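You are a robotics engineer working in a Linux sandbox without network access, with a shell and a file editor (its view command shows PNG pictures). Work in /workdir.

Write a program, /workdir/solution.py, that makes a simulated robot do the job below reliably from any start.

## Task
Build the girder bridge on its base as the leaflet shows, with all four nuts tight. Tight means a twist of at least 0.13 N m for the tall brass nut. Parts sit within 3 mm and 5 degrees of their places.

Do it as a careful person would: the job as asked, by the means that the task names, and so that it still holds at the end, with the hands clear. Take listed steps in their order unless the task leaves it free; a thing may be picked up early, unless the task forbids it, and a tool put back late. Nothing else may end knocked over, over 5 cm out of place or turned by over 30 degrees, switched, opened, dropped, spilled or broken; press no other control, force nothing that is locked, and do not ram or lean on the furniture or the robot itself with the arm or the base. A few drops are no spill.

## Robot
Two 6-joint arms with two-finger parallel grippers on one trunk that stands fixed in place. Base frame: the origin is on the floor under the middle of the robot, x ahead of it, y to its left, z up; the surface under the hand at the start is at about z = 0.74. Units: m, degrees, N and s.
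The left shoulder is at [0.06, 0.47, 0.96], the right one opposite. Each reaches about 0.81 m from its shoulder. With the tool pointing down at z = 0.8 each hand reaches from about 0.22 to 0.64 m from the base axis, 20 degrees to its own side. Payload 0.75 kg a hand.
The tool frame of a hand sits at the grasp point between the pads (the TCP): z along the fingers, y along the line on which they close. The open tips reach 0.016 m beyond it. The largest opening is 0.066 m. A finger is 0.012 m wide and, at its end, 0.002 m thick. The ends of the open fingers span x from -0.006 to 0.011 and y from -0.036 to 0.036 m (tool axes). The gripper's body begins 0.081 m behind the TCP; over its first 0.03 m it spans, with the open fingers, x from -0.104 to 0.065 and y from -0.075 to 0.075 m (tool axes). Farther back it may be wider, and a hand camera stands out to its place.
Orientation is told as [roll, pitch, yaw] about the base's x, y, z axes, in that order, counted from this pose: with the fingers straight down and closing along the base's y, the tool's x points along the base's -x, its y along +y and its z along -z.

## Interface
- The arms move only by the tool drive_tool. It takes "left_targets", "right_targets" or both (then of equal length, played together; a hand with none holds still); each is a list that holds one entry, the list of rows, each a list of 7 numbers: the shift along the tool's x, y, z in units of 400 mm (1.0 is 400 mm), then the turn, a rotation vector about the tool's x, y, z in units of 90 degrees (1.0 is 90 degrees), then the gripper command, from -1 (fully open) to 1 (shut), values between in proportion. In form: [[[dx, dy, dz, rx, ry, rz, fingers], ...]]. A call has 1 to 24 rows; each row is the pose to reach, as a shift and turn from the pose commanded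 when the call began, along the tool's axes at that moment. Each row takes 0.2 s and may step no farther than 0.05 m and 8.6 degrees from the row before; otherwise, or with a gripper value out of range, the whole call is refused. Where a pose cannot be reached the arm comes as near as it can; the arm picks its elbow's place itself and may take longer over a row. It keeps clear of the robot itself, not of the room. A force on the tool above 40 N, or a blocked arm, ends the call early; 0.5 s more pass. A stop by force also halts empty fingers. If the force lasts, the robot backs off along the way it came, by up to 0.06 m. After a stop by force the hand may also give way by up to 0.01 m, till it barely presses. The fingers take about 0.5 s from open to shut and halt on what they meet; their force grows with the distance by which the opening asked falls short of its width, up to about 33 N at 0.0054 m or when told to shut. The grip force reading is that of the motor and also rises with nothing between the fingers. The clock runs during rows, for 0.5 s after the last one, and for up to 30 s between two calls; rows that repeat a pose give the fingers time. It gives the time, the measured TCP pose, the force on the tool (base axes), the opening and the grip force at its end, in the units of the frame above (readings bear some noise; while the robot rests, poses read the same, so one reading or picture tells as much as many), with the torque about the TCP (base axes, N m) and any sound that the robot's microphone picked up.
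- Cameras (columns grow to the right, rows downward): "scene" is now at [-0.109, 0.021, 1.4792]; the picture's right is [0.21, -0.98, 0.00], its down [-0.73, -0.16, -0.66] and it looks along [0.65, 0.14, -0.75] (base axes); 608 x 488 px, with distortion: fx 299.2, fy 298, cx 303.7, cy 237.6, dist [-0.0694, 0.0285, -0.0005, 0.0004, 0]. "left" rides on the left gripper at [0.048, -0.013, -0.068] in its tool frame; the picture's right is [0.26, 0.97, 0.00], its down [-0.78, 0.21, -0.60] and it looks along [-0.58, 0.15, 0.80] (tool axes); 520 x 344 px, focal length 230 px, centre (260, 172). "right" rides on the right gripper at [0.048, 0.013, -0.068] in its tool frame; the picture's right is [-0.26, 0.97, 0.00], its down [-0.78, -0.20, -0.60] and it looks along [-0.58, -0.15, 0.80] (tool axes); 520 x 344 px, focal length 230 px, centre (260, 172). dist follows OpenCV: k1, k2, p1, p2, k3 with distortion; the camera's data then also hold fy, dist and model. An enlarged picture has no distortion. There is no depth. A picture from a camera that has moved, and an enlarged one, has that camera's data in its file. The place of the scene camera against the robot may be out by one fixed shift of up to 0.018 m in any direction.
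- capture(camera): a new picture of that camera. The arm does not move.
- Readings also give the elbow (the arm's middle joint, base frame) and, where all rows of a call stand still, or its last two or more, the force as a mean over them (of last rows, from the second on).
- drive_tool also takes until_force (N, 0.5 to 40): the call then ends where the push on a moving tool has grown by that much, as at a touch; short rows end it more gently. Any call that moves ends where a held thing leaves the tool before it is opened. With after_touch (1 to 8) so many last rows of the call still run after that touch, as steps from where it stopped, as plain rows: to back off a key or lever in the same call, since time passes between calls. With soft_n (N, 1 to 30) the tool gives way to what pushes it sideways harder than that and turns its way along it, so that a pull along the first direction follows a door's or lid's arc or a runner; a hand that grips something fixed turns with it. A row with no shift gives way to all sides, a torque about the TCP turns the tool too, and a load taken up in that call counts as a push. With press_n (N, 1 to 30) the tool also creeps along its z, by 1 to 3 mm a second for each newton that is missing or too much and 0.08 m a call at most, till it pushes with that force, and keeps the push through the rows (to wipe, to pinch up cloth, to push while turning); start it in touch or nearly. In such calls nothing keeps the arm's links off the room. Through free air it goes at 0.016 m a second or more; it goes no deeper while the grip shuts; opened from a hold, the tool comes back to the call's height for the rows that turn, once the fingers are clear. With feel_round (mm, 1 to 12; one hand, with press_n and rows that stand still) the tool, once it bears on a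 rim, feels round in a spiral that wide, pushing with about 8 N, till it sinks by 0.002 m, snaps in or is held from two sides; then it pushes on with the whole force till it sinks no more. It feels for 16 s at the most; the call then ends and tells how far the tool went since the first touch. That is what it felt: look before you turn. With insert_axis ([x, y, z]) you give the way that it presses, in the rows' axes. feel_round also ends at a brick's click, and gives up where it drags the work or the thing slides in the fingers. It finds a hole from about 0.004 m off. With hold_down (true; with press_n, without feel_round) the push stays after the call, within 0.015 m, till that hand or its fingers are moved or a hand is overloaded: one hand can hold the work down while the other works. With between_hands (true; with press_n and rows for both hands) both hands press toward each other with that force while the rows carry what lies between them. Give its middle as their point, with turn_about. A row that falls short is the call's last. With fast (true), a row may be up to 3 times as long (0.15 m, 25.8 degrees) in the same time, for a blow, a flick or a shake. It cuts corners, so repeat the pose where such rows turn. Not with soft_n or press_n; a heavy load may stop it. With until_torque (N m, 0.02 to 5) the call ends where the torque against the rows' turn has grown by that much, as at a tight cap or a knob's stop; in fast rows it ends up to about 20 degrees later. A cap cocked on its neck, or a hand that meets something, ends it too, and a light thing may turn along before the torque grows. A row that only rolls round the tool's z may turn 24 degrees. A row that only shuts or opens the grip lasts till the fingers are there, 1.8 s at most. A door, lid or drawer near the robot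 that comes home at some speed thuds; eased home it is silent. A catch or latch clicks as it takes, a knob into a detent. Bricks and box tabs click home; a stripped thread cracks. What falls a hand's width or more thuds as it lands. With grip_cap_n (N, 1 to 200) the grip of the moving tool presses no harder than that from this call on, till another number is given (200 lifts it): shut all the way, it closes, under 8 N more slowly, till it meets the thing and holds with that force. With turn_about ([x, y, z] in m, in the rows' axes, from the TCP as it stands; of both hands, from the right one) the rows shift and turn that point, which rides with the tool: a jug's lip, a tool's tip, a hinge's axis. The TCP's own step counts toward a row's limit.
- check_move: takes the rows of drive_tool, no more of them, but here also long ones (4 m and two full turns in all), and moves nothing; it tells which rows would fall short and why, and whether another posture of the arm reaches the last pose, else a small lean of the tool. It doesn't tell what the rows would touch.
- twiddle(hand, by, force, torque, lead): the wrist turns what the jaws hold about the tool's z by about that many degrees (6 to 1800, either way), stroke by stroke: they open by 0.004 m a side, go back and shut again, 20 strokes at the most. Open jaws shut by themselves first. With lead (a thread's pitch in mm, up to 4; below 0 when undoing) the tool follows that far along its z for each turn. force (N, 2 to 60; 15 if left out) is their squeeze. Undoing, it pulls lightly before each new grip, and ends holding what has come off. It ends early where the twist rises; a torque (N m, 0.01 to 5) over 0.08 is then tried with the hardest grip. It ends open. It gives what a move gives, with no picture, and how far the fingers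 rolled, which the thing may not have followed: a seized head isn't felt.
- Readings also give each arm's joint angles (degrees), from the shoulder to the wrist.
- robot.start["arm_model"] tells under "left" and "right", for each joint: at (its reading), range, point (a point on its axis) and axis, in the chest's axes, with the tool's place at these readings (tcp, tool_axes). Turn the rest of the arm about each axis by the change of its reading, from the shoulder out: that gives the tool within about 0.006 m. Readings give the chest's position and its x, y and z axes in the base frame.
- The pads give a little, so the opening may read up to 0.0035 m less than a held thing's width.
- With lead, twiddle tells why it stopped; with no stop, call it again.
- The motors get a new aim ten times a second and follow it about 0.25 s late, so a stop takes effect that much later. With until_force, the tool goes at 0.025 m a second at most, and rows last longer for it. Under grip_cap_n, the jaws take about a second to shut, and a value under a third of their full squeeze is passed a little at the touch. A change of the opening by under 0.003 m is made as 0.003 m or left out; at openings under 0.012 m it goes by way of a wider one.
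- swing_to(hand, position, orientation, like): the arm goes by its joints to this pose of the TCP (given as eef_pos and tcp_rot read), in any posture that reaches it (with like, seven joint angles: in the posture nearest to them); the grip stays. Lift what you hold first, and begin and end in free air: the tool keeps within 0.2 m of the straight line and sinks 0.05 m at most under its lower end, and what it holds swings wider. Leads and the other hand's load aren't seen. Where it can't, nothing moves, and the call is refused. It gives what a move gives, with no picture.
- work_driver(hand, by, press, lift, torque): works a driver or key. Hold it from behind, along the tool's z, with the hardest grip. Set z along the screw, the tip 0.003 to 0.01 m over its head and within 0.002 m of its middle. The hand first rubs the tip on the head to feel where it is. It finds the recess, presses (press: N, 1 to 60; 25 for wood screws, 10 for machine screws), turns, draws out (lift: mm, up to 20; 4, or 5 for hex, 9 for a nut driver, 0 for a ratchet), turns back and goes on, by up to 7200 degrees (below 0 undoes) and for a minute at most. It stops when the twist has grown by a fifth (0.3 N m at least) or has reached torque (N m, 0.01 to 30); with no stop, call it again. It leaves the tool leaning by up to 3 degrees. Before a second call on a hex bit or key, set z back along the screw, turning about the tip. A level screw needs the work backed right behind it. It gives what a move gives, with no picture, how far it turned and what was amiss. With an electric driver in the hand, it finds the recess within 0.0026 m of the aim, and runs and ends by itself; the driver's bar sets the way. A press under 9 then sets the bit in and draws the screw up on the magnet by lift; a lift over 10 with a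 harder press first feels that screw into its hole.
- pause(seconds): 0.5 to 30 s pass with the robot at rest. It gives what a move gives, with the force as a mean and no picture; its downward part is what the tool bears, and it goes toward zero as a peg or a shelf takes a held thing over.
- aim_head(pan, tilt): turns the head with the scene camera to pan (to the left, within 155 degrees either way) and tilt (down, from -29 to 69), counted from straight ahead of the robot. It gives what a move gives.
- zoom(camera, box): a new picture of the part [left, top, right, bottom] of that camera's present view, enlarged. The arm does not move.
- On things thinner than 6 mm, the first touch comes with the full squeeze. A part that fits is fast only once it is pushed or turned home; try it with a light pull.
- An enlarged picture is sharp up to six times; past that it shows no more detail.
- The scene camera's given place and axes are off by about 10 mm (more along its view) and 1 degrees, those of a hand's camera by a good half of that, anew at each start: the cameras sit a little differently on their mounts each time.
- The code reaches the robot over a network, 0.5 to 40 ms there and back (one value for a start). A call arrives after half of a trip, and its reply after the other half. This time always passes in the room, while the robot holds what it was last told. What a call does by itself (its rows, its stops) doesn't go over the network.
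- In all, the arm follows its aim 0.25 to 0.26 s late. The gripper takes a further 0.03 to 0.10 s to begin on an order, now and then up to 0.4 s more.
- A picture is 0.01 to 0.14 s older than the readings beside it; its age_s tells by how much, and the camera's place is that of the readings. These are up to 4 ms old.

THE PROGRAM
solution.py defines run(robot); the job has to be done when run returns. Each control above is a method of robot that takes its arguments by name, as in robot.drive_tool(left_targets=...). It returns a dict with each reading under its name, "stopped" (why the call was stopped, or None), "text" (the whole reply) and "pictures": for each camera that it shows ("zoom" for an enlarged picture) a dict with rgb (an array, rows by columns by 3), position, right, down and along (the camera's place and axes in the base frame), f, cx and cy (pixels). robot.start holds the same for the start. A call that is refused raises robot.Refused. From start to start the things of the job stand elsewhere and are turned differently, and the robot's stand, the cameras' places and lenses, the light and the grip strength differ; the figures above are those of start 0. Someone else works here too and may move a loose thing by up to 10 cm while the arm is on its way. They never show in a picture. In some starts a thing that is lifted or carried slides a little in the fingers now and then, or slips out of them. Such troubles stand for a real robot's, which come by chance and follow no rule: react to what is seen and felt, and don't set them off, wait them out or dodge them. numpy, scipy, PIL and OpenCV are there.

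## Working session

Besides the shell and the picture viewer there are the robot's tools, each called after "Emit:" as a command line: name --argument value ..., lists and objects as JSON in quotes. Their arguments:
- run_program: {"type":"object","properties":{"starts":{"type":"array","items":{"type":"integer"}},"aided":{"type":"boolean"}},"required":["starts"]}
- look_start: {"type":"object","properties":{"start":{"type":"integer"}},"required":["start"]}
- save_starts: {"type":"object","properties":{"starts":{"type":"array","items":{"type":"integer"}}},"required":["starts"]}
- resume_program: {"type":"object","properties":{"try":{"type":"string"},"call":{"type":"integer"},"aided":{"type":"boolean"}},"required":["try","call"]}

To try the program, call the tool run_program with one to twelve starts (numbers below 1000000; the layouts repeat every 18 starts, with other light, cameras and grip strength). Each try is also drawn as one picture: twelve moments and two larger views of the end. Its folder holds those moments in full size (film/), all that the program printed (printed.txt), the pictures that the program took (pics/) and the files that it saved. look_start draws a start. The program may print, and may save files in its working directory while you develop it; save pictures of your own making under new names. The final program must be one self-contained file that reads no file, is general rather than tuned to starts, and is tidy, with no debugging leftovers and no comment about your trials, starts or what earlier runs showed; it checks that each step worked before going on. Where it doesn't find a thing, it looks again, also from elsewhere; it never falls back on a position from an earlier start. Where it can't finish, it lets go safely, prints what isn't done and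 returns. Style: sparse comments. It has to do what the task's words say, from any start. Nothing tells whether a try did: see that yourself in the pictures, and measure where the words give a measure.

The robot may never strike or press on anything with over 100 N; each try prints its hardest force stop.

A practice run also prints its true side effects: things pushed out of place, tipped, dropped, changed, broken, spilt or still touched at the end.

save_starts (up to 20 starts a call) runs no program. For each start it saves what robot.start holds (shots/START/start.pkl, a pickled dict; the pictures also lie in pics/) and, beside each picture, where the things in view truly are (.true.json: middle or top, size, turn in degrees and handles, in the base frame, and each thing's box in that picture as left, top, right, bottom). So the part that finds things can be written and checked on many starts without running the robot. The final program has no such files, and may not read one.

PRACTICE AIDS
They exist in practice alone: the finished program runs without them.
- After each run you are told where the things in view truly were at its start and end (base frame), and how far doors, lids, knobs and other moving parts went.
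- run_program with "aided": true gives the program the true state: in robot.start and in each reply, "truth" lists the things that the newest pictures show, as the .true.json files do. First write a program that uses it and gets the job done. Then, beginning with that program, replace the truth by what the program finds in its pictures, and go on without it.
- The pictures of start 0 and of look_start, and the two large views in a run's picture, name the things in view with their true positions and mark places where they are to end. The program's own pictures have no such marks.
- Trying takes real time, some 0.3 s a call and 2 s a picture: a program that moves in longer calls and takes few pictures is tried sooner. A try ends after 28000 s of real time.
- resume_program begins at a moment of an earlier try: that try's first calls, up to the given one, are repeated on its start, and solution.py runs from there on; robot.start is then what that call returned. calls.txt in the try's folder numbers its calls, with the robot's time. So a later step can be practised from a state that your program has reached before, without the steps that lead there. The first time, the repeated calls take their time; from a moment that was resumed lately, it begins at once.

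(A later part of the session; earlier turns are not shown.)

```bash
cd /workdir && cat vis.py && cat geo.py && cat dev1.py && cat solution.py && cat mont.py lay.py
```

```text
from kin import *
import cv2
from scipy.spatial import ConvexHull

MM = 0.001
# hue (degrees), hue tolerance, least and most saturation in white-balanced log-chroma
COLOURS = {
    'teal': (-154, 22, 0.22, 2.0), 'wood': (-6, 16, 0.2, 0.75), 'cream': (-12, 28, 0.085, 0.33),
    'green': (-96, 24, 0.14, 2.0), 'blue': (172, 18, 0.25, 2.0), 'red': (34, 16, 0.3, 2.0),
    'yellow': (-23, 13, 0.5, 3.0), 'brass': (-15, 14, 0.27, 1.0), 'steel': None, 'dark': None}
NAMES = list(COLOURS)
OPPONENT = np.array([[1, 0, -1], [1, -2, 1]]) / np.sqrt([[2], [6]])


def box(x, y, z):
    x, y = [v if np.ndim(v) else (-v / 2, v / 2) for v in (x, y)]
    return np.array([(i, j, k) for i in x for j in y for k in z], float)


def lathe(rings, at=(0, 0), n=24):
    a = np.arange(n) * 2 * np.pi / n
    grow = 2 / np.sqrt(3) if n == 6 else 1 + (np.pi / n) ** 2 / 4
    return np.array([(at[0] + grow * d / 2 * np.cos(t), at[1] + grow * d / 2 * np.sin(t), z) for d, z in rings for t in a])


class Shape:
    """Convex solids (vertices in mm, colour) with holes (solid, x, y, z0, z1, diameter), cut into short edges."""

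    def __init__(self, solids, holes=(), step=2.0):
        rows, planes, self.first = [], [], []
        for i, (V, colour) in enumerate(solids):
            hull = ConvexHull(V)
            eq = hull.equations
            self.first.append(sum(map(len, planes)))
            planes.append(np.unique(eq.round(6), axis=0))
            for f, (tri, near) in enumerate(zip(hull.simplices, hull.neighbors)):
                for j, g in enumerate(near):
                    bend = eq[f, :3] @ eq[g, :3]
                    if g > f and bend < 0.9999:
                        a, b = V[np.delete(tri, j)]
                        n = int(np.linalg.norm(b - a) / step) + 1
                        rows += [(*(a + (b - a) * (k + 0.5) / n), *(b - a) / n, *eq[f, :3], *eq[g, :3], 0, bend < 0.8, i)
                                 for k in range(n)]
        for i, x, y, z0, z1, d in holes:
            for t in np.arange(12) * np.pi / 6:
                c, s = np.cos(t), np.sin(t)
                rows += [(x + c * d / 2, y + s * d / 2, z, -s * d / 4, c * d / 4, 0, 0, 0, up, -c, -s, 0,
                          (z1 - z0) / d, z1 - z0 > d, i) for z, up in ((z0, -1), (z1, 1))]
        E = np.array(rows, float)
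        self.at, self.along, self.n1, self.n2 = E[:, :3] * MM, E[:, 3:6] * MM, E[:, 6:9], E[:, 9:12]
        self.depth, self.crease, self.owner = E[:, 12], E[:, 13] > 0, E[:, 14].astype(int)
        self.colour = np.array([NAMES.index(c) for _, c in solids])[self.owner]
        self.lot = np.arange(len(E)) * 0.6180339887 % 1
        self.planes = (np.vstack(planes) * [1, 1, 1, MM]).astype(np.float32)
        self.corners = np.vstack([V for V, _ in solids]) * MM
        self.low, self.high = self.corners.min(0), self.corners.max(0)
        self.middle = (self.low + self.high) / 2

    def hides(self, P, eye, margin):
        """For each point and solid: does the solid stand between the point and the eye?"""
        N, d = self.planes[:, :3].T, self.planes[:, 3] - np.float32(margin)
        a, b = P.astype(np.float32) @ N + d, eye.astype(np.float32) @ N + d
        with np.errstate(divide='ignore', invalid='ignore'):
            t = a / (a - b)
        enter = np.maximum.reduceat(np.where(a > 0, np.where(b > 0, 2, t), 0), self.first, axis=1)
        leave = np.minimum.reduceat(np.where(b > 0, t, 1), self.first, axis=1)
        return enter < leave


def chroma(rgb):
    return np.log(rgb + 8) @ OPPONENT.T.astype(np.float32)


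class Picture:
    def __init__(self, data, grey=None):
        self.f, self.centre = data['f'], np.array([data['cx'], data['cy']]) - 0.5
        U, _, V = np.linalg.svd(np.array([data['right'], data['down'], data['along']]).T)
        self.told = pose(U @ V, data['position'])
        self.rgb = cv2.GaussianBlur(np.asarray(data['rgb'], np.float32), (0, 0), 0.7)
        self.size = np.array(self.rgb.shape[1::-1])
        tint = chroma(self.rgb)
        if grey is None:
            pale = tint[::3, ::3][self.rgb[::3, ::3].mean(2) > 55]
            grey = np.zeros(2)
            for width in (0.25, 0.1, 0.05):
                near = pale[np.linalg.norm(pale - grey, axis=1) < width]
                grey = np.median(near, 0) if len(near) > 50 else grey
        self.grey = grey
        tint = tint - np.float32(grey)
        self.hue, self.sat = np.degrees(np.arctan2(tint[..., 1], tint[..., 0])), np.hypot(tint[..., 0], tint[..., 1])
        self.maps = {}

    def likeness(self, name):
        if name not in self.maps:
            if COLOURS[name]:
                hue, tol, least, most = COLOURS[name]
                m = 1 / (1 + (((self.hue - hue + 180) % 360 - 180) / tol) ** 4)
                m *= np.clip((self.sat / least - 0.6) / 0.8, 0, 1) * np.clip((1.2 - self.sat / most) / 0.4, 0, 1)
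            else:
                m = np.clip((0.22 - self.sat) / 0.1, 0, 1)
            self.maps[name] = m.astype(np.float32)
        return self.maps[name]

    def project(self, P):
        return self.f * P[..., :2] / np.maximum(P[..., 2:], 1e-3) + self.centre

    def rays(self, uv):
        return np.concatenate([(np.asarray(uv) - self.centre) / self.f, np.ones(np.shape(uv)[:-1] + (1,))], -1)

    def edges(self, uv, normal, colour, outline, reach):
        """The three likeliest edges along each normal: offsets (px) and scores."""
        s = np.arange(-reach - 4, reach + 5, dtype=np.float32)
        grid = (uv[:, None] + s[:, None] * normal[:, None]).astype(np.float32)
        side = normal[:, None, ::-1].astype(np.float32) * np.float32([1.3, -1.3])
        rgb = sum(cv2.remap(self.rgb, grid + k * side, None, cv2.INTER_LINEAR, borderMode=cv2.BORDER_REPLICATE) for k in (-1, 0, 1)) / 3
        d = rgb[:, 2:] - rgb[:, :-2]
        slope = np.sqrt(d.mean(2) ** 2 + 2 * ((d @ OPPONENT.T.astype(np.float32)) ** 2).sum(2))
        like = np.zeros(grid.shape[:2], np.float32)
        for c in np.unique(colour):
            like[colour == c] = cv2.remap(self.likeness(NAMES[c]), grid[colour == c], None, cv2.INTER_LINEAR, borderMode=cv2.BORDER_REPLICATE)
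        g, before, after = slope[:, 3:-3], slope[:, 2:-4], slope[:, 4:-2]
        inner = np.maximum(like[:, 2:-6], like[:, 1:-7])
        outer = np.minimum(like[:, 6:-2], like[:, 7:-1])
        plain = (colour >= NAMES.index('steel'))[:, None]
        strength = g / (g + 0.12 * rgb[:, 4:-4].mean(2) + 2)
        score = strength * inner * np.where(outline[:, None] & ~plain, 1 - outer, 0.5) * (g >= before) * (g > after) * (strength > 0.2)
        best = np.argsort(-score, 1)[:, :3]
        g, before, after, score = (np.take_along_axis(v, best, 1) for v in (g, before, after, score))
        return best - reach + np.clip((after - before) / (2 * (2 * g - before - after) + 1e-6), -0.5, 0.5), score


def chain(poses, links):
    T = np.eye(4)
    for link in links:
        T = T @ (poses[link] if isinstance(link, str) else link)
    return T


def offset(T):
    return np.r_[T[:3, 3], Rot.from_matrix(T[:3, :3]).as_rotvec()]


def nudge(d):
    return pose(Rot.from_rotvec(d[3:]).as_matrix(), d[:3])


def visible(pic, cam, shape, T, screens, holes=True, spacing=5.0):
    """Edge samples of a shape that the camera should see: index, pixel, outward normal, outline flag."""
    M = inv(cam) @ T
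    eye = inv(M)[:3, 3]
    v = eye - shape.at
    far = np.linalg.norm(v, axis=1)
    a, b = (shape.n1 * v).sum(1) / far, (shape.n2 * v).sum(1) / far
    outline = (a * b < 0) & ((a > 0) | (-a * b >= shape.depth * (1 - a * a)))
    i = np.flatnonzero(outline | (shape.crease & (a > 0.15) & (b > 0.15)) if holes else outline & (shape.depth == 0))
    P = apply(M, shape.at[i])
    uv = pic.project(P)
    t = pic.project(P + 0.01 * shape.along[i] @ M[:3, :3].T) - uv
    length = 100 * np.linalg.norm(t, axis=1)
    keep = (P[:, 2] > 0.02) & np.all((uv > 4) & (uv < pic.size - 5), 1) & (shape.lot[i] * spacing < length)
    i, P, uv, t = i[keep], P[keep], uv[keep], t[keep]
    hidden = shape.hides(shape.at[i], eye, -0.1 * MM)
    hidden[np.arange(len(i)), shape.owner[i]] = False
    keep = ~hidden.any(1)
    for other, To, margin in screens:
        if other is not shape or To is not T:
            k = np.flatnonzero(keep)
            keep[k] = ~other.hides(apply(inv(To) @ T, shape.at[i[k]]), (inv(To) @ cam)[:3, 3], margin).any(1)
    i, P, uv, t = i[keep], P[keep], uv[keep], t[keep]
    normal = t[:, ::-1] * [1, -1] / np.linalg.norm(t, axis=1, keepdims=True)
    out = pic.project(P + 1e-4 * (shape.n1[i] + shape.n2[i]) @ M[:3, :3].T) - uv
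    return i, uv, normal * np.where((out * normal).sum(1) < 0, -1, 1)[:, None], outline[i]


def fit(views, poses, free, search):
    """Moves the free poses till the shapes' edges lie on the pictures' edges.

    views: (picture, camera chain, {name: (shape, chain)} to match, [(shape, chain, margin)] that only hide).
    free: {pose name: six standard deviations of its prior, in its own axes}; search: radii (m), coarse to fine.
    Returns the poses, their covariances and, for each view and name, (samples, share of them that matched).
    """
    start, poses = poses, dict(poses)
    slot = {name: slice(6 * k, 6 * k + 6) for k, name in enumerate(free)}
    prior = 1 / np.concatenate([np.asarray(s, float) for s in free.values()] or [[]]) ** 2
    for radius in search:
        blocks, keys = [], []
        for n, (pic, links, bodies, screens) in enumerate(views):
            cam = chain(poses, links)
            placed = {name: chain(poses, c) for name, (_, c) in bodies.items()}
            blinds = [(s, chain(poses, c), m) for s, c, m in screens] + [(bodies[k][0], T, -0.1 * MM) for k, T in placed.items()]
            for name, (shape, body) in bodies.items():
                i, uv, normal, outline = visible(pic, cam, shape, placed[name], blinds, radius < 3.5 * MM)
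                if len(i) < 3:
                    continue
                X = apply(placed[name], shape.at[i])
                P = apply(inv(cam), X)
                reach = int(np.clip(pic.f * radius / np.median(P[:, 2]), 3, 60))
                found, score = pic.edges(uv, normal, shape.colour[i], outline, reach)
                pull = np.c_[normal, -(normal * P[:, :2]).sum(1) / P[:, 2]] * (pic.f / P[:, 2:]) @ cam[:3, :3].T
                J = np.zeros((len(i), len(prior)))
                for sign, c in ((1, body), (-1, links)):
                    for k, link in enumerate(c):
                        if isinstance(link, str) and link in slot:
                            W = chain(poses, c[:k + 1])
                            J[:, slot[link]] += sign * np.c_[pull @ W[:3, :3], np.cross(X - W[:3, 3], pull) @ W[:3, :3]]
                sure = outline & (shape.colour[i] < NAMES.index('steel'))
                blocks.append((J, found, score, np.full(len(i), reach), np.full(len(i), 1 / (1 + len(i) / 60)), sure))
                keys += [(n, name)] * len(i)
        if not blocks:
            return poses, {name: np.diag(np.square(free[name])) for name in free}, {}
        J, found, score, reach, share, sure = (np.concatenate(v) for v in zip(*blocks))
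        drift = np.concatenate([offset(inv(start[name]) @ poses[name]) for name in free] or [[]])
        step = np.zeros(len(prior))
        for shrink in (0.6, 0.6, 0.45, 0.35, 0.25, 0.2, 0.15, 0.15):
            width = np.maximum(reach * shrink, 0.7)[:, None]
            miss = found - (J @ step)[:, None]
            w = score * np.exp(-0.5 * (miss / width) ** 2)
            w /= w.sum(1, keepdims=True) + 0.15
            w *= share[:, None] / (0.7 * width) ** 2
            H = (J.T * w.sum(1)) @ J + np.diag(prior)
            step = np.linalg.solve(H, J.T @ (w * found).sum(1) - prior * drift)
        for name in free:
            poses[name] = poses[name] @ nudge(step[slot[name]])
    hit = ((np.abs(found - (J @ step)[:, None]) < 1.5) & (score > 0.1)).any(1)
    tally = {}
    for key, h, s in zip(keys, hit, sure):
        tally.setdefault(key, []).append((h, s))
    for key, v in tally.items():
        h, s = np.array(v).T
        h = h[s] if s.any() else h
        tally[key] = (len(h), h.mean())
    C = np.linalg.inv(H)
    return poses, {name: C[slot[name], slot[name]] for name in free}, tally
from vis import *
G=dict(
 tie=dict(L=95.25,W=19.05,t=1.5,fl=44.,H=12.,ft=1.5,d=4.,D=6.5,s=38.1),
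 girder=dict(L=101.6,W=31.75,t=1.5,H=12.,d=4.,D=6.5,s=38.1,pd=6.,ph=21.,pc=17.5,pt=3.),
 deck=dict(L=241.3,W=50.8,t=1.5,H=12.,d=4.,D=6.5,s=101.6,row=12.7),
 truss=dict(s=101.6,td=14.,H=52.,D=6.8,cw=12.,ch=10.,cl=191.,fw=16.,ft=1.5,wt=2.,wh=12.,ps=33.87,pd=6.,ph=61.,pc=57.5,pt=3.),
 pier=dict(D=22.,H=36.,c=0.5,d=6.7),
 nut=dict(D=13.,H=10.,d=6.5),
 base=dict(L=270.,W=116.,H=12.,tl=124.,tw=112.,sx=101.6,sy=38.1,rd=6.,rh=114.,rc=109.5,rt=3.))
def make(k,g=None):
    g=type('g',(),g or G[k])
    if k=='tie':
        return Shape([(box(g.L,g.W,(0,g.t)),'yellow')]+[(box(g.fl,(s*g.W/2,s*(g.W/2-g.ft)),(0.2,g.H)),'yellow') for s in (-1,1)],
            [(0,12.7*i,0,0,g.t,g.d) for i in range(-2,3)]+[(0,s*g.s,0,0,g.t,g.D) for s in (-1,1)],1.5)
    if k=='girder':
        return Shape([(box(g.L,g.W,(g.H-g.t,g.H)),'green')]+[(box(g.L,(s*g.W/2,s*(g.W/2-g.t)),(0,g.H-0.2)),'green') for s in (-1,1)]+[(lathe([(g.pd,g.H),(g.pd,g.pc),(g.pt,g.ph)],n=12),'steel')],
            [(0,12.7*(i+.5),6.35*s,g.H-g.t,g.H,g.d) for i in range(-4,4) for s in (-1,1)]+[(0,s*g.s,0,g.H-g.t,g.H,g.D) for s in (-1,1)])
    if k=='deck':
        return Shape([(box(g.L,g.W,(0,g.t)),'blue')]+[(box(g.L,(s*g.W/2,s*(g.W/2-g.t)),(0.2,g.H)),'blue') for s in (-1,1)],
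            [(0,12.7*i,g.row*j,0,g.t,g.d) for i in range(-9,10) for j in (-1.5,-.5,.5,1.5) if abs(i)!=8 or abs(j)>1]+[(0,s*g.s,0,0,g.t,g.D) for s in (-1,1)],3)
    if k=='truss':
        return Shape([(lathe([(g.td,0),(g.td,g.H)],(s*g.s,0)),'red') for s in (-1,1)]+[(box(g.cl,g.cw,(g.H-g.ch,g.H)),'red'),(box(g.cl,g.fw,(0,g.ft)),'red'),(box(g.cl,g.wt,(0.2,g.wh)),'red')]
            +[(lathe([(g.pd,g.H),(g.pd,g.pc),(g.pt,g.ph)],(s*g.ps,0),12),'steel') for s in (-1,1)],[(i,s*g.s,0,0,g.H,g.D) for i,s in enumerate((-1,1))],2.5)
    if k=='pier':
        return Shape([(lathe([(g.D-2*g.c,0),(g.D,g.c),(g.D,g.H-g.c),(g.D-2*g.c,g.H)],n=36),'cream')],[(0,0,0,0,g.H,g.d)],1.5)
    if k=='nut':
        return Shape([(lathe([(g.D,0),(g.D,g.H)],n=6),'brass')],[(0,0,0,0,g.H,g.d)],0.8)
    if k=='base':
        return Shape([(box(g.L,g.W,(0,g.H)),'wood'),(box(g.tl,g.tw,(g.H,g.H+0.2)),'teal')]+[(lathe([(g.rd,g.H),(g.rd,g.rc),(g.rt,g.rh)],(a*g.sx,b*g.sy),16),'steel') for a in (-1,1) for b in (-1,1)],step=2.5)
def draw(pic,cam,items,screens=(),z=1,img=None):
    im=np.clip(pic.rgb,0,255).astype(np.uint8)[...,::-1].copy() if img is None else img
    if z!=1 and img is None: im=cv2.resize(im,None,fx=z,fy=z,interpolation=cv2.INTER_CUBIC)
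    bl=list(screens)+[(s,T,-1e-4) for s,T in items]
    for s,T in items:
        i,uv,n,o=visible(pic,cam,s,T,bl,spacing=3)
        for (u,v),oo in zip(uv,o):
            cv2.circle(im,(int(((u+.5)*z-.5)*16),int(((v+.5)*z-.5)*16)),10,(255,0,255) if oo else (255,255,0),-1,cv2.LINE_AA,4)
    return im
def fingers(w):
    h=w/2/MM
    return Shape([(np.vstack([box((-3.5,8.5),(s*h,s*(h+2)),(16,)),box((-26,31),(s*(h+6.5),s*(h+28)),(-52,)),box((-18,23),(s*(h+6),s*(h+28)),(-81,))]),'dark') for s in (-1,1)])
from kin import *
import pickle,time
CAM={'left':(np.array([0.0474,-0.0117,-0.0682]),np.array([[0.2562,0.9666,0],[-0.7756,0.2052,-0.5969],[-0.5769,0.1534,0.8023]])),
     'right':(np.array([0.0474,0.0117,-0.0682]),np.array([[-0.2562,0.9666,0],[-0.7756,-0.2052,-0.5969],[-0.5769,-0.1534,0.8023]]))}
LOG=[]
class A:
    def __init__(s,robot,side):
        s.r=robot;s.side=side;s.sg=1 if side=='left' else -1;s.last=robot.start;s.g=-1
        s.q=inverse(s.read(),s.sg)
    def read(s): return pose(rpy(s.last[s.side+'_tcp_rot']),s.last[s.side+'_eef_pos'])
    def ok(s,q): return bool(np.all((q>LOW+[0,0,.1,0,.2,0])&(q<HIGH-0.02)))
    def rows(s,qs,g=None,**kw):
        if g is not None: s.g=g
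        for i in range(0,len(qs),24):
            T0=inv(forward(s.q,s.sg)); rows=[]
            for q in qs[i:i+24]:
                D=T0@forward(q,s.sg); rows.append([*(D[:3,3]/0.4),*(Rot.from_matrix(D[:3,:3]).as_rotvec()/(np.pi/2)),s.g])
            r=s.r.drive_tool(**{s.side+'_targets':[rows]},**kw); q0=s.q; s.q=np.array(q); s.last=r
            LOG.append(('go',s.side,q0,np.array(qs[i:i+24]),r))
            if r['stopped'] or 'reach' in r['text']: print('!!',r['stopped'],r['text'][-300:])
        return r
    def via(s,wps,hold=0,g=None,step=0.04,**kw):
        qs=[];q0=s.q
        for q in wps:
            P=forward(np.linspace(q0,q,21),s.sg)
            d=np.linalg.norm(np.diff(P[:,:3,3],axis=0),axis=1).max()*20
            w=(Rot.from_matrix(P[:-1,:3,:3]).inv()*Rot.from_matrix(P[1:,:3,:3])).magnitude().max()*20
            n=int(np.ceil(max(d/step,w/(8*DEG),np.abs(q-q0).max()/(10*DEG),1e-6)))
            qs+=list(np.linspace(q0,q,n+1)[1:]);q0=q
        return s.rows(qs+[qs[-1]]*hold,g,**kw)
    def up(s,q):
        q=q.copy()
        while forward(q,s.sg)[2,3]<0.93: q[1]-=0.02
        return q
    def go(s,p,a,hold=2,direct=False,**kw):
        q=inverse(pose(rpy(a),p),s.sg)
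        if not s.ok(q): print('skip',p,a,np.round(q/DEG)); return None
        return s.via([q] if direct else [s.up(s.q),s.up(q),q],hold,**kw)
    def look(s,t,dist,a,px=(260,95),z=(2,),tag=''):
        o,ax=CAM[s.side]; ray=ax.T@np.array([(px[0]-260)/230,(px[1]-172)/230,1]); ray/=np.linalg.norm(ray)
        p=np.array(t)-rpy(a)@(o+dist*ray)
        if s.go(p,a) is None: return
        s.pics(z,tag,px)
    def pics(s,z,tag,px=(260,95)):
        r=s.r.capture(camera=s.side); LOG.append(('pic',s.side,tag,r))
        for k in z:
            w,h=260/k,172/k
            u=min(max(px[0],w),520-w); v=min(max(px[1],h),344-h)
            r=s.r.zoom(camera=s.side,box=[u-w,v-h,u+w,v+h]); LOG.append(('pic',s.side,tag,r))
import sys; sys.path.insert(0,'/workdir')
from dev1 import *
np.set_printoptions(precision=2,suppress=True,linewidth=170)
def run(robot):
    L=A(robot,'left');R=A(robot,'right')
    out=[]
    for a in (L,R):
        t=a.last['clock']; r=robot.swing_to(hand=a.side,position=[0.27,0.47*a.sg,1.04],orientation=[0,0,0]); a.last=r; a.q=inverse(pose(rpy([0,0,0]),[0.27,0.47*a.sg,1.04]),a.sg)
        out.append((r['clock'],r[a.side+'_eef_pos'],r[a.side+'_tcp_rot']))
        r=robot.swing_to(hand=a.side,position=[0.27,0.47*a.sg,1.04],orientation=[0,0,0]); out.append((r['clock'],r[a.side+'_eef_pos'],r[a.side+'_tcp_rot']))
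        r=a.rows([a.q]); out.append((r['clock'],r[a.side+'_eef_pos'],r[a.side+'_tcp_rot']))
    sc=robot.start['pictures']['scene']; eye=np.array(sc['position'])
    X=np.array([(x,y,0.76) for x in (0.22,0.85) for y in (-0.65,0.6)])-eye
    uv=np.c_[X@sc['right'],X@sc['down']]/(X@sc['along'])[:,None]*sc['f']+[sc['cx'],sc['cy']]
    lo,hi=np.maximum(uv.min(0),0),np.minimum(uv.max(0),[608,488]); w=np.array([608,486])*sc['f']/1250
    n=np.ceil((hi-lo)/(w*0.92)).astype(int); Z=[]
    for v in np.linspace(lo[1],hi[1]-w[1],n[1]):
        for u in np.linspace(lo[0],hi[0]-w[0],n[0]):
            Z.append(robot.zoom(camera='scene',box=[u,v,u+w[0],v+w[1]])['pictures']['zoom'])
    pickle.dump((sc,Z,out,r['text']),open('log.pkl','wb'))
import sys, cv2, numpy as np
def mont(out, files, cols=2, scale=1.0, label=True):
    ims=[cv2.imread(f) if isinstance(f,str) else f for f in files]
    ims=[cv2.resize(i,None,fx=scale,fy=scale,interpolation=cv2.INTER_AREA if scale<1 else cv2.INTER_CUBIC) for i in ims]
    h=max(i.shape[0] for i in ims); w=max(i.shape[1] for i in ims)
    rows=(len(ims)+cols-1)//cols
    M=np.zeros((h*rows,w*cols,3),np.uint8)
    for k,i in enumerate(ims):
        y,x=(k//cols)*h,(k%cols)*w
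        M[y:y+i.shape[0],x:x+i.shape[1]]=i
        if label and isinstance(files[k],str):
            cv2.putText(M,'/'.join(files[k].split('/')[-3::2])[-28:],(x+3,y+12),0,0.4,(0,255,255),1)
    cv2.imwrite(out,M)
if __name__=='__main__':
    mont(sys.argv[1], sys.argv[4:], int(sys.argv[2]), float(sys.argv[3]))
import json,cv2,numpy as np
from mont import mont
def things(s): return json.load(open(f'shots/{s}/pics/000_scene.true.json'))['things']
COL={'bridge base':(90,150,200),'cream pier':(200,230,240),'green cross girder':(40,160,40),'blue bridge deck':(200,80,30),'red side truss':(40,40,220),'yellow top tie':(30,210,230),'tall brass nut':(20,130,200)}
if __name__=='__main__':
    ims=[]
    for s in range(18):
        im=np.full((290,400,3),70,np.uint8)
        px=lambda x,y:(int((0.5-y)*360),int((0.85-x)*360))
        for sg in (1,-1):
            cv2.circle(im,px(0.06,0.47*sg),int(0.59*360),(120,120,120),1); cv2.circle(im,px(0.06,0.47*sg),int(0.70*360),(95,95,95),1)
        for t in things(s):
            c=np.array(t['centre'][:2]);a=np.radians(t['yaw']);R=np.array([[np.cos(a),-np.sin(a)],[np.sin(a),np.cos(a)]])
            P=np.array([px(*(c+R@np.array([i*t['size'][0],j*t['size'][1]])/2)) for i,j in((1,1),(1,-1),(-1,-1),(-1,1))])
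            cv2.fillPoly(im,[P],COL.get(t['name'],(150,150,150)))
        b=things(s)[0]
        cv2.putText(im,f"{s}: {b['centre'][0]:.3f},{b['centre'][1]:.3f},{b['yaw']:.0f}",(3,14),0,0.5,(255,255,255),1)
        ims.append(im[:250])
    mont('v/a.png',ims,4)
    print({t['name'] for s in range(18) for t in things(s)})
```

```bash
cd /workdir && cat t11.py t14.py && python lay.py && python -c "
import pickle,numpy as np
np.set_printoptions(precision=4,suppress=True,linewidth=170)
for s in (3,4,7):
    sc,Z,out,txt=pickle.load(open(f'runs/012_start{s}/log.pkl','rb'))
    print(s,len(Z),Z[0]['rgb'].shape,Z[0]['f'],sc['f'],[k for k in sc])
    for o in out: print(o)
print(txt)
"
```

```text
from geo import *
from mont import mont
import pickle,sys
np.set_printoptions(precision=2,suppress=True,linewidth=170)
base=make('base'); OUT={}
for st in (0,1,16):
    L=pickle.load(open(f'runs/009_start{st}/log.pkl','rb'))
    b=[e[1] for e in L if e[0]=='base'][0]; W=pose(spin(2,b['yaw']*DEG),(*b['centre'][:2],0.74)); ims=[]
    for e in L:
        if e[0]!='view': continue
        _,side,r,qc,c=e; p=Picture(c['pictures'][side]); tool=pose(rpy(r[side+'_tcp_rot']),r[side+'_eef_pos'])
        F=fingers(r[side+'_grip_width']); scr=[(F,[tool],5*MM)]
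        g=np.stack(np.meshgrid(np.linspace(-.13,.13,27),np.linspace(-.055,.055,12)),-1).reshape(-1,2); teal=abs(g[:,0])<.062
        P=apply(inv(p.told)@W,np.c_[g,np.full(len(g),.012)]); best=[]
        for a in np.arange(-12,13,1.5):
            for bb in np.arange(-12,13,1.5):
                R=Rot.from_rotvec([a*DEG,bb*DEG,0]).as_matrix(); uv=p.project(P@R).astype(np.float32)[None]
                s=np.where(teal,cv2.remap(p.likeness('teal'),uv,None,1)[0]*2,cv2.remap(p.likeness('wood'),uv,None,1)[0]).sum()
                best.append((s,a,bb))
        _,a,bb=max(best); res=[]
        for roll in (-5,0,5):
            c0=p.told@nudge(np.array([0,0,0,a*DEG,bb*DEG,roll*DEG]))
            Q,C,t=fit([(p,['c'],{'b':(base,[W])},scr)],{'c':c0},{'c':[.02]*3+[.1]*3},[.02,.015,.01,.008,.006,.004,.003,.002,.001])
            n,s=t.get((0,'b'),(0,0)); res.append((s,n,roll,Q['c'],C['c']))
        s,n,_,cam,C=max(res,key=lambda v:v[0])
        OUT.setdefault((st,side),[]).append(dict(tool=tool,told=p.told,cam=cam,C=C,s=s,n=n,qc=qc,w=r[side+'_grip_width']))
        if len(ims)<72 : ims.append(draw(p,cam,[(base,W)]))
    print(st,np.array([o['s'] for k in ('left','right') for o in OUT[st,k]]))
    if st==1: mont('v/a.png',ims[::6],3)
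pickle.dump(OUT,open('cal.pkl','wb'))
from geo import *
from mont import mont
import pickle
from scipy.optimize import least_squares
np.set_printoptions(precision=2,suppress=True,linewidth=170)
D=pickle.load(open('cal.pkl','rb'))
def nud(d): return pose(Rot.from_rotvec(d[...,3:]).as_matrix(),d[...,:3])
PR=np.r_[np.array([.7,.7,1.2,3,2,2])*DEG,[.007]*3,[.7*DEG]*3,.005,.005,.008,[1*DEG]*3]
rng=np.random.default_rng(0); ims=[]; CAL={}
for (st,side),V in D.items():
    sg=1 if side=='left' else -1
    idx=[i for i,v in enumerate(V) if v['s']>0.6 and inverse(v['tool'],sg)[2]>30*DEG]; V=[V[i] for i in idx]
    Q=np.array([inverse(v['tool'],sg) for v in V]); M=np.array([inv(v['tool'])@v['told'] for v in V]); cam=np.array([v['cam'] for v in V])
    Wt=np.array([np.linalg.cholesky(np.linalg.inv(v['C']+np.diag([3e-4]*3+[1e-3]*3)**2)).T for v in V])
    S=pose(np.eye(3),(0.06,0.47*sg,0.96))
    def tool(x,q): return S@nud(x[6:12])@inv(S)@forward(q+x[:6],sg)
    def solve(k):
        def res(x):
            E=inv(cam[k])@tool(x,Q[k])@M[k]@nud(x[12:]); e=np.c_[E[:,:3,3],Rot.from_matrix(E[:,:3,:3]).as_rotvec()]
            return np.r_[np.einsum('nij,nj->ni',Wt[k],e).ravel(),x/PR]
        return least_squares(res,np.zeros(18),x_scale=PR,loss='soft_l1').x
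    x=solve(np.arange(len(V))); CAL[st,side]=(x,M[0]@nud(x[12:]))
    test=inverse(pose(rpy([0,-20,0]),(0.55,0.3*sg,0.76)),sg)
    for n in (6,10):
        X=[solve(rng.choice(len(V),n,replace=False)) for _ in range(8)]
        print(st,side,n,'tip in cam',np.sqrt(np.mean([((inv(M[0]@nud(y[12:]))-inv(M[0]@nud(x[12:])))[:3,3])**2 for y in X],0))*1e3,'far',np.sqrt(np.mean([offset(inv(tool(x,test))@tool(y,test))**2 for y in X],0))*np.r_[[1e3]*3,[1/DEG]*3])
    L=[e for e in pickle.load(open(f'runs/009_start{st}/log.pkl','rb')) if e[0]=='view' and e[1]==side]
    for i in (1,4):
        p=Picture(L[i][4]['pictures'][side]); p.rgb=255*(p.rgb/255)**0.6; im=draw(p,CAL[st,side][1],[(fingers(L[i][2][side+'_grip_width']),np.eye(4))],z=3)
        ims.append(im[270:630,430:1160])
pickle.dump(CAL,open('calx.pkl','wb'))
mont('v/a.png',ims[:8],2)
{'blue bridge deck', 'tall brass nut', 'cream pier', 'red side truss', 'bridge base', 'green cross girder', 'yellow top tie'}
3 12 (486, 608, 3) 1164.8 294.2 ['position', 'right', 'down', 'along', 'f', 'cx', 'cy', 'fy', 'dist', 'model', 'age_s', 'rgb']
(2.2, [0.2704, 0.4685, 1.0376], [-0.1, 0.9, -0.2])
(2.9, [0.2702, 0.4685, 1.0374], [-0.1, 0.9, -0.3])
(3.6, [0.2702, 0.4684, 1.0374], [-0.1, 0.9, -0.3])
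(5.2, [0.2713, -0.4683, 1.0377], [0.0, 0.8, 0.1])
(5.9, [0.27, -0.4688, 1.0375], [0.0, 0.7, 0.2])
(6.6, [0.27, -0.4688, 1.0375], [0.0, 0.7, 0.2])
4 8 (486, 608, 3) 1165.5 291.4 ['position', 'right', 'down', 'along', 'f', 'cx', 'cy', 'fy', 'dist', 'model', 'age_s', 'rgb']
(1.7, [0.2706, 0.4695, 1.0374], [0.0, 0.9, -0.1])
(2.5, [0.2703, 0.4695, 1.0372], [-0.1, 0.9, -0.1])
(3.2, [0.2703, 0.4695, 1.0372], [-0.1, 0.9, -0.1])
(4.9, [0.2706, -0.4692, 1.0371], [-0.1, 1.1, 0.2])
(5.6, [0.2703, -0.4694, 1.0369], [-0.1, 1.1, 0.3])
(6.4, [0.2703, -0.4694, 1.0369], [-0.1, 1.1, 0.3])
7 12 (486, 608, 3) 1202.8 249.4 ['position', 'right', 'down', 'along', 'f', 'cx', 'cy', 'fy', 'dist', 'model', 'age_s', 'rgb']
(1.8, [0.271, 0.4692, 1.0379], [0.1, 1.0, 0.1])
(2.5, [0.2704, 0.4697, 1.0372], [0.0, 1.0, 0.0])
(3.2, [0.2704, 0.4697, 1.0372], [0.0, 1.0, 0.0])
(4.9, [0.2703, -0.4696, 1.0374], [0.0, 0.8, 0.2])
(5.7, [0.2702, -0.4695, 1.0372], [0.1, 0.8, 0.2])
(6.4, [0.2702, -0.4695, 1.0372], [0.1, 0.8, 0.2])
clock: 6.4
left_eef_pos: [0.2703, 0.4696, 1.0373]
left_tcp_rot: [0.0, 1.0, 0.0]
left_ft_force: [4.9, -1.8, 3.4]
left_mean force: [5.15, -1.51, 3.03]
left_ft_torque: [0.07, 0.1, 0.09]
left_grip_width: 0.0659
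left_grasp_force: 0.1
left_joint angles: [0.2, -27.5, 0.0, 120.7, 0.0, 87.9, 0.1]
left_elbow: [-0.0261, 0.47, 1.254]
right_eef_pos: [0.2702, -0.4695, 1.0372]
right_tcp_rot: [0.1, 0.8, 0.2]
right_ft_force: [5.5, 1.9, 3.5]
right_mean force: [5.18, 1.46, 3.68]
right_ft_torque: [-0.04, 0.07, -0.06]
right_grip_width: 0.0659
right_grasp_force: 0.1
right_joint angles: [0.1, -27.6, 0.0, 120.8, 0.1, 87.7, -0.1]
right_elbow: [-0.026, -0.4699, 1.253]
right joints allow a turn about the tool's z of: [170.0, -170.0]
chest position: [0.0001, -0.0, 0.96]
chest axes: [[1.0, 0.0, 0.0], [0.0, 1.0, 0.0], [0.0, 0.0, 1.0]]
head pan, tilt: [9.1, 43.8]
```

View /workdir/v/a.png

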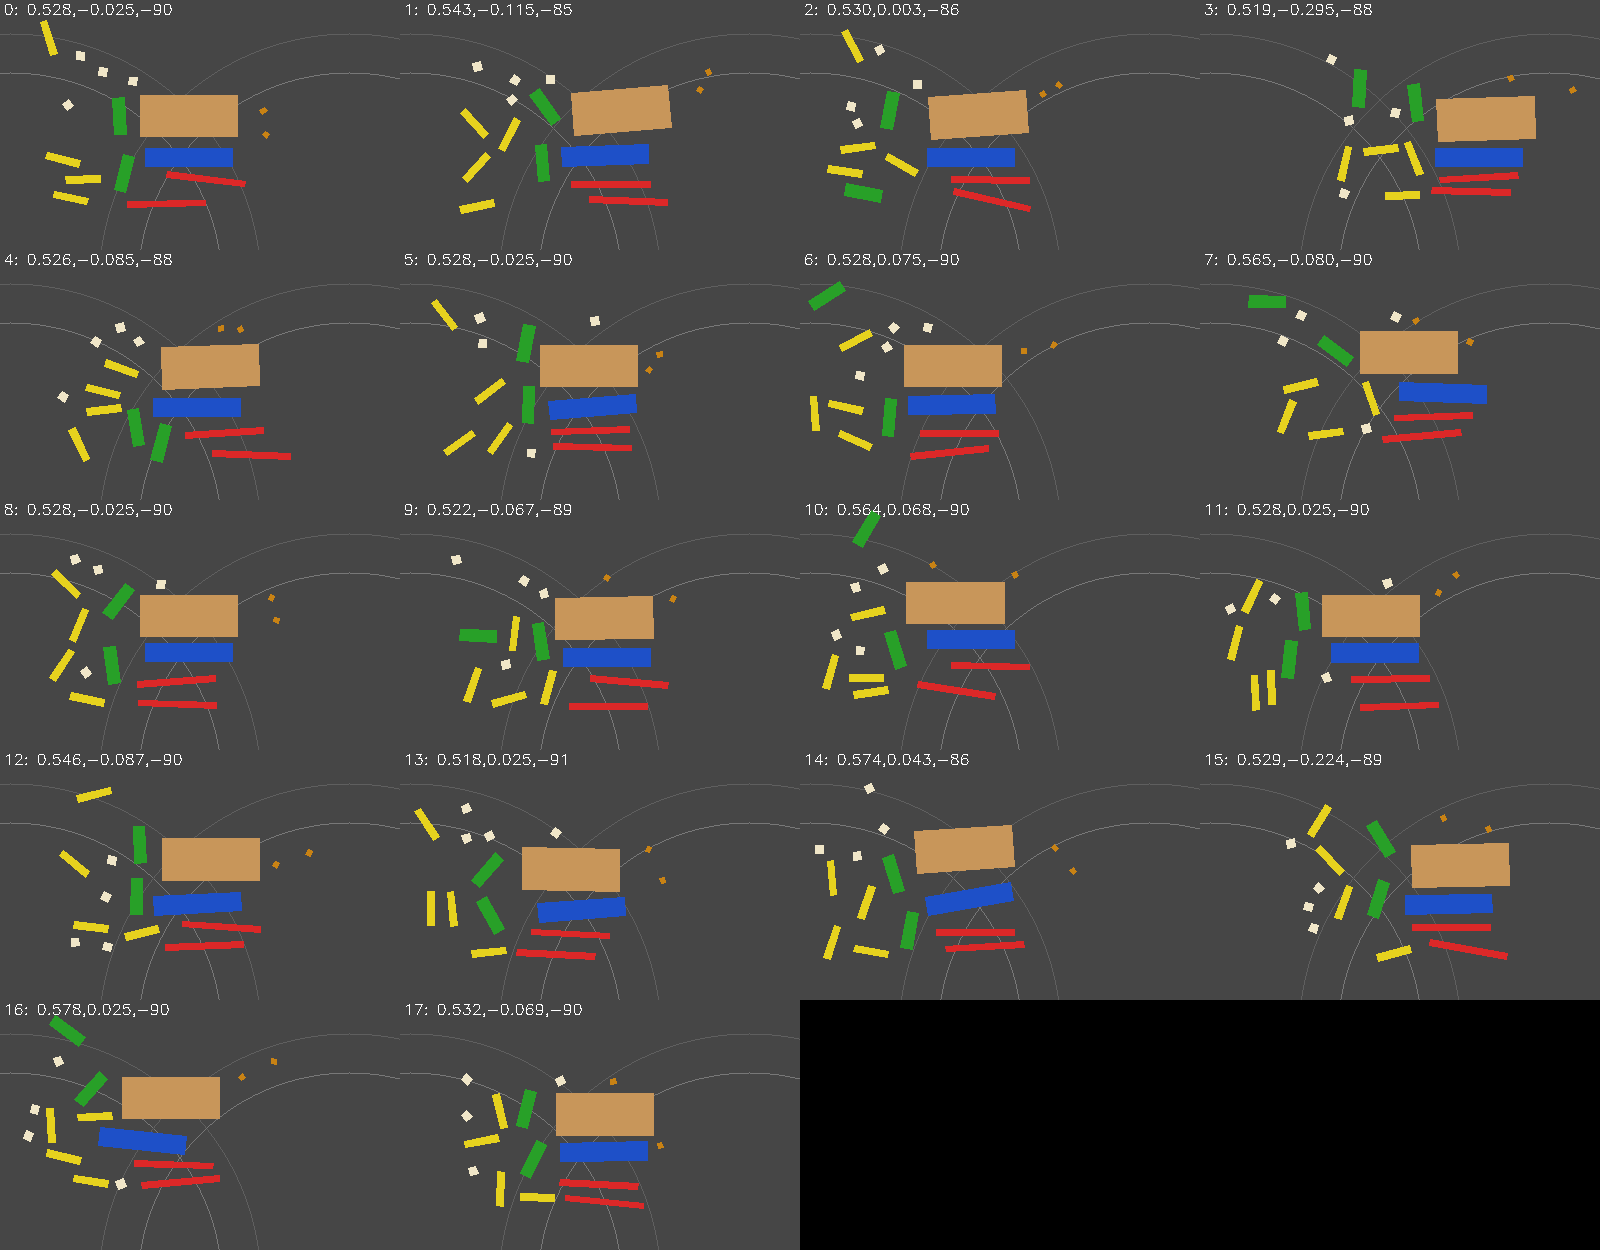

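```bash
cd /workdir && cat > t15.py <<'E'
import pickle,numpy as np,cv2
def stitch(Z):
    f=Z[0]['f']; o=np.array([[-z['cx'],-z['cy']] for z in Z]); lo=o.min(0); size=np.ceil((o+Z[0]['rgb'].shape[1::-1]).max(0)-lo).astype(int)
    acc=np.zeros((size[1],size[0],3),np.float32); wt=np.zeros(acc.shape[:2],np.float32)
    for z,oo in zip(Z,o):
        k=f/z['f']; M=np.array([[k,0,(0.5-z['cx'])*k-lo[0]-0.5],[0,k,(0.5-z['cy'])*k-lo[1]-0.5]])
        h,w=z['rgb'].shape[:2]; m=np.outer(np.minimum(np.arange(h)+1,h-np.arange(h)).clip(0,20),np.minimum(np.arange(w)+1,w-np.arange(w)).clip(0,20)).astype(np.float32)
        acc+=cv2.warpAffine(z['rgb'].astype(np.float32)*m[...,None],M,tuple(size)); wt+=cv2.warpAffine(m,M,tuple(size))
    return dict(Z[0],rgb=acc/np.maximum(wt,1e-6)[...,None],cx=-lo[0],cy=-lo[1])
if __name__=='__main__':
  for s in (3,4,7,9,10,12,14,15,16):
    sc,Z,out,txt=pickle.load(open(f'runs/012_start{s}/log.pkl','rb'))
    print(s,[(z['f'],z['rgb'].shape) for z in Z[:2]],len(Z),set(z['f'] for z in Z))
    p=stitch(Z); print(p['rgb'].shape); cv2.imwrite(f'v/s{s}.png',p['rgb'][...,::-1])
E
python t15.py
```

```text
3 [(1164.8, (486, 608, 3)), (1189.0, (486, 608, 3))] 12 {1220.9, 1189.0, 1191.0, 1223.6, 1162.8, 1163.5, 1164.8, 1211.0, 1199.5, 1200.1, 1233.6, 1211.8}
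(1133, 1922, 3)
4 [(1165.5, (486, 608, 3)), (1206.5, (486, 608, 3))] 8 {1219.1, 1189.3, 1221.8, 1165.5, 1197.7, 1168.9, 1232.9, 1206.5}
(832, 1967, 3)
7 [(1202.8, (486, 608, 3)), (1237.3, (486, 608, 3))] 12 {1194.6, 1226.4, 1196.2, 1169.8, 1202.8, 1203.6, 1203.2, 1237.3, 1172.2, 1177.8, 1179.8}
(902, 2132, 3)
9 [(1197.6, (486, 608, 3)), (1221.7, (486, 608, 3))] 8 {1221.7, 1197.6, 1168.7, 1203.6, 1235.2, 1205.4, 1213.2}
(891, 1938, 3)
10 [(1217.8, (486, 608, 3)), (1227.7, (486, 608, 3))] 12 {1217.8, 1220.5, 1190.1, 1227.7, 1197.8, 1231.3, 1168.3, 1200.5, 1167.6, 1202.1, 1169.0, 1180.8}
(1145, 1860, 3)
12 [(1196.0, (486, 608, 3)), (1232.3, (486, 608, 3))] 8 {1221.2, 1195.0, 1196.0, 1232.3, 1168.8, 1172.3, 1207.2, 1182.9}
(829, 1962, 3)
14 [(1205.7, (486, 608, 3)), (1213.3, (486, 608, 3))] 12 {1184.9, 1184.1, 1224.8, 1194.3, 1232.6, 1171.2, 1172.6, 1205.7, 1171.9, 1213.3, 1214.2}
(1170, 1944, 3)
15 [(1182.0, (486, 608, 3)), (1228.2, (486, 608, 3))] 8 {1224.2, 1225.2, 1227.2, 1228.2, 1177.4, 1179.0, 1182.0}
(644, 2016, 3)
16 [(1187.6, (486, 608, 3)), (1231.5, (486, 608, 3))] 8 {1187.6, 1191.6, 1167.3, 1231.5, 1206.2, 1177.0, 1214.2}
(782, 2114, 3)[ WARN:0@0.483] global loadsave.cpp:1063 imwrite_ Unsupported depth image for selected encoder is fallbacked to CV_8U.
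```

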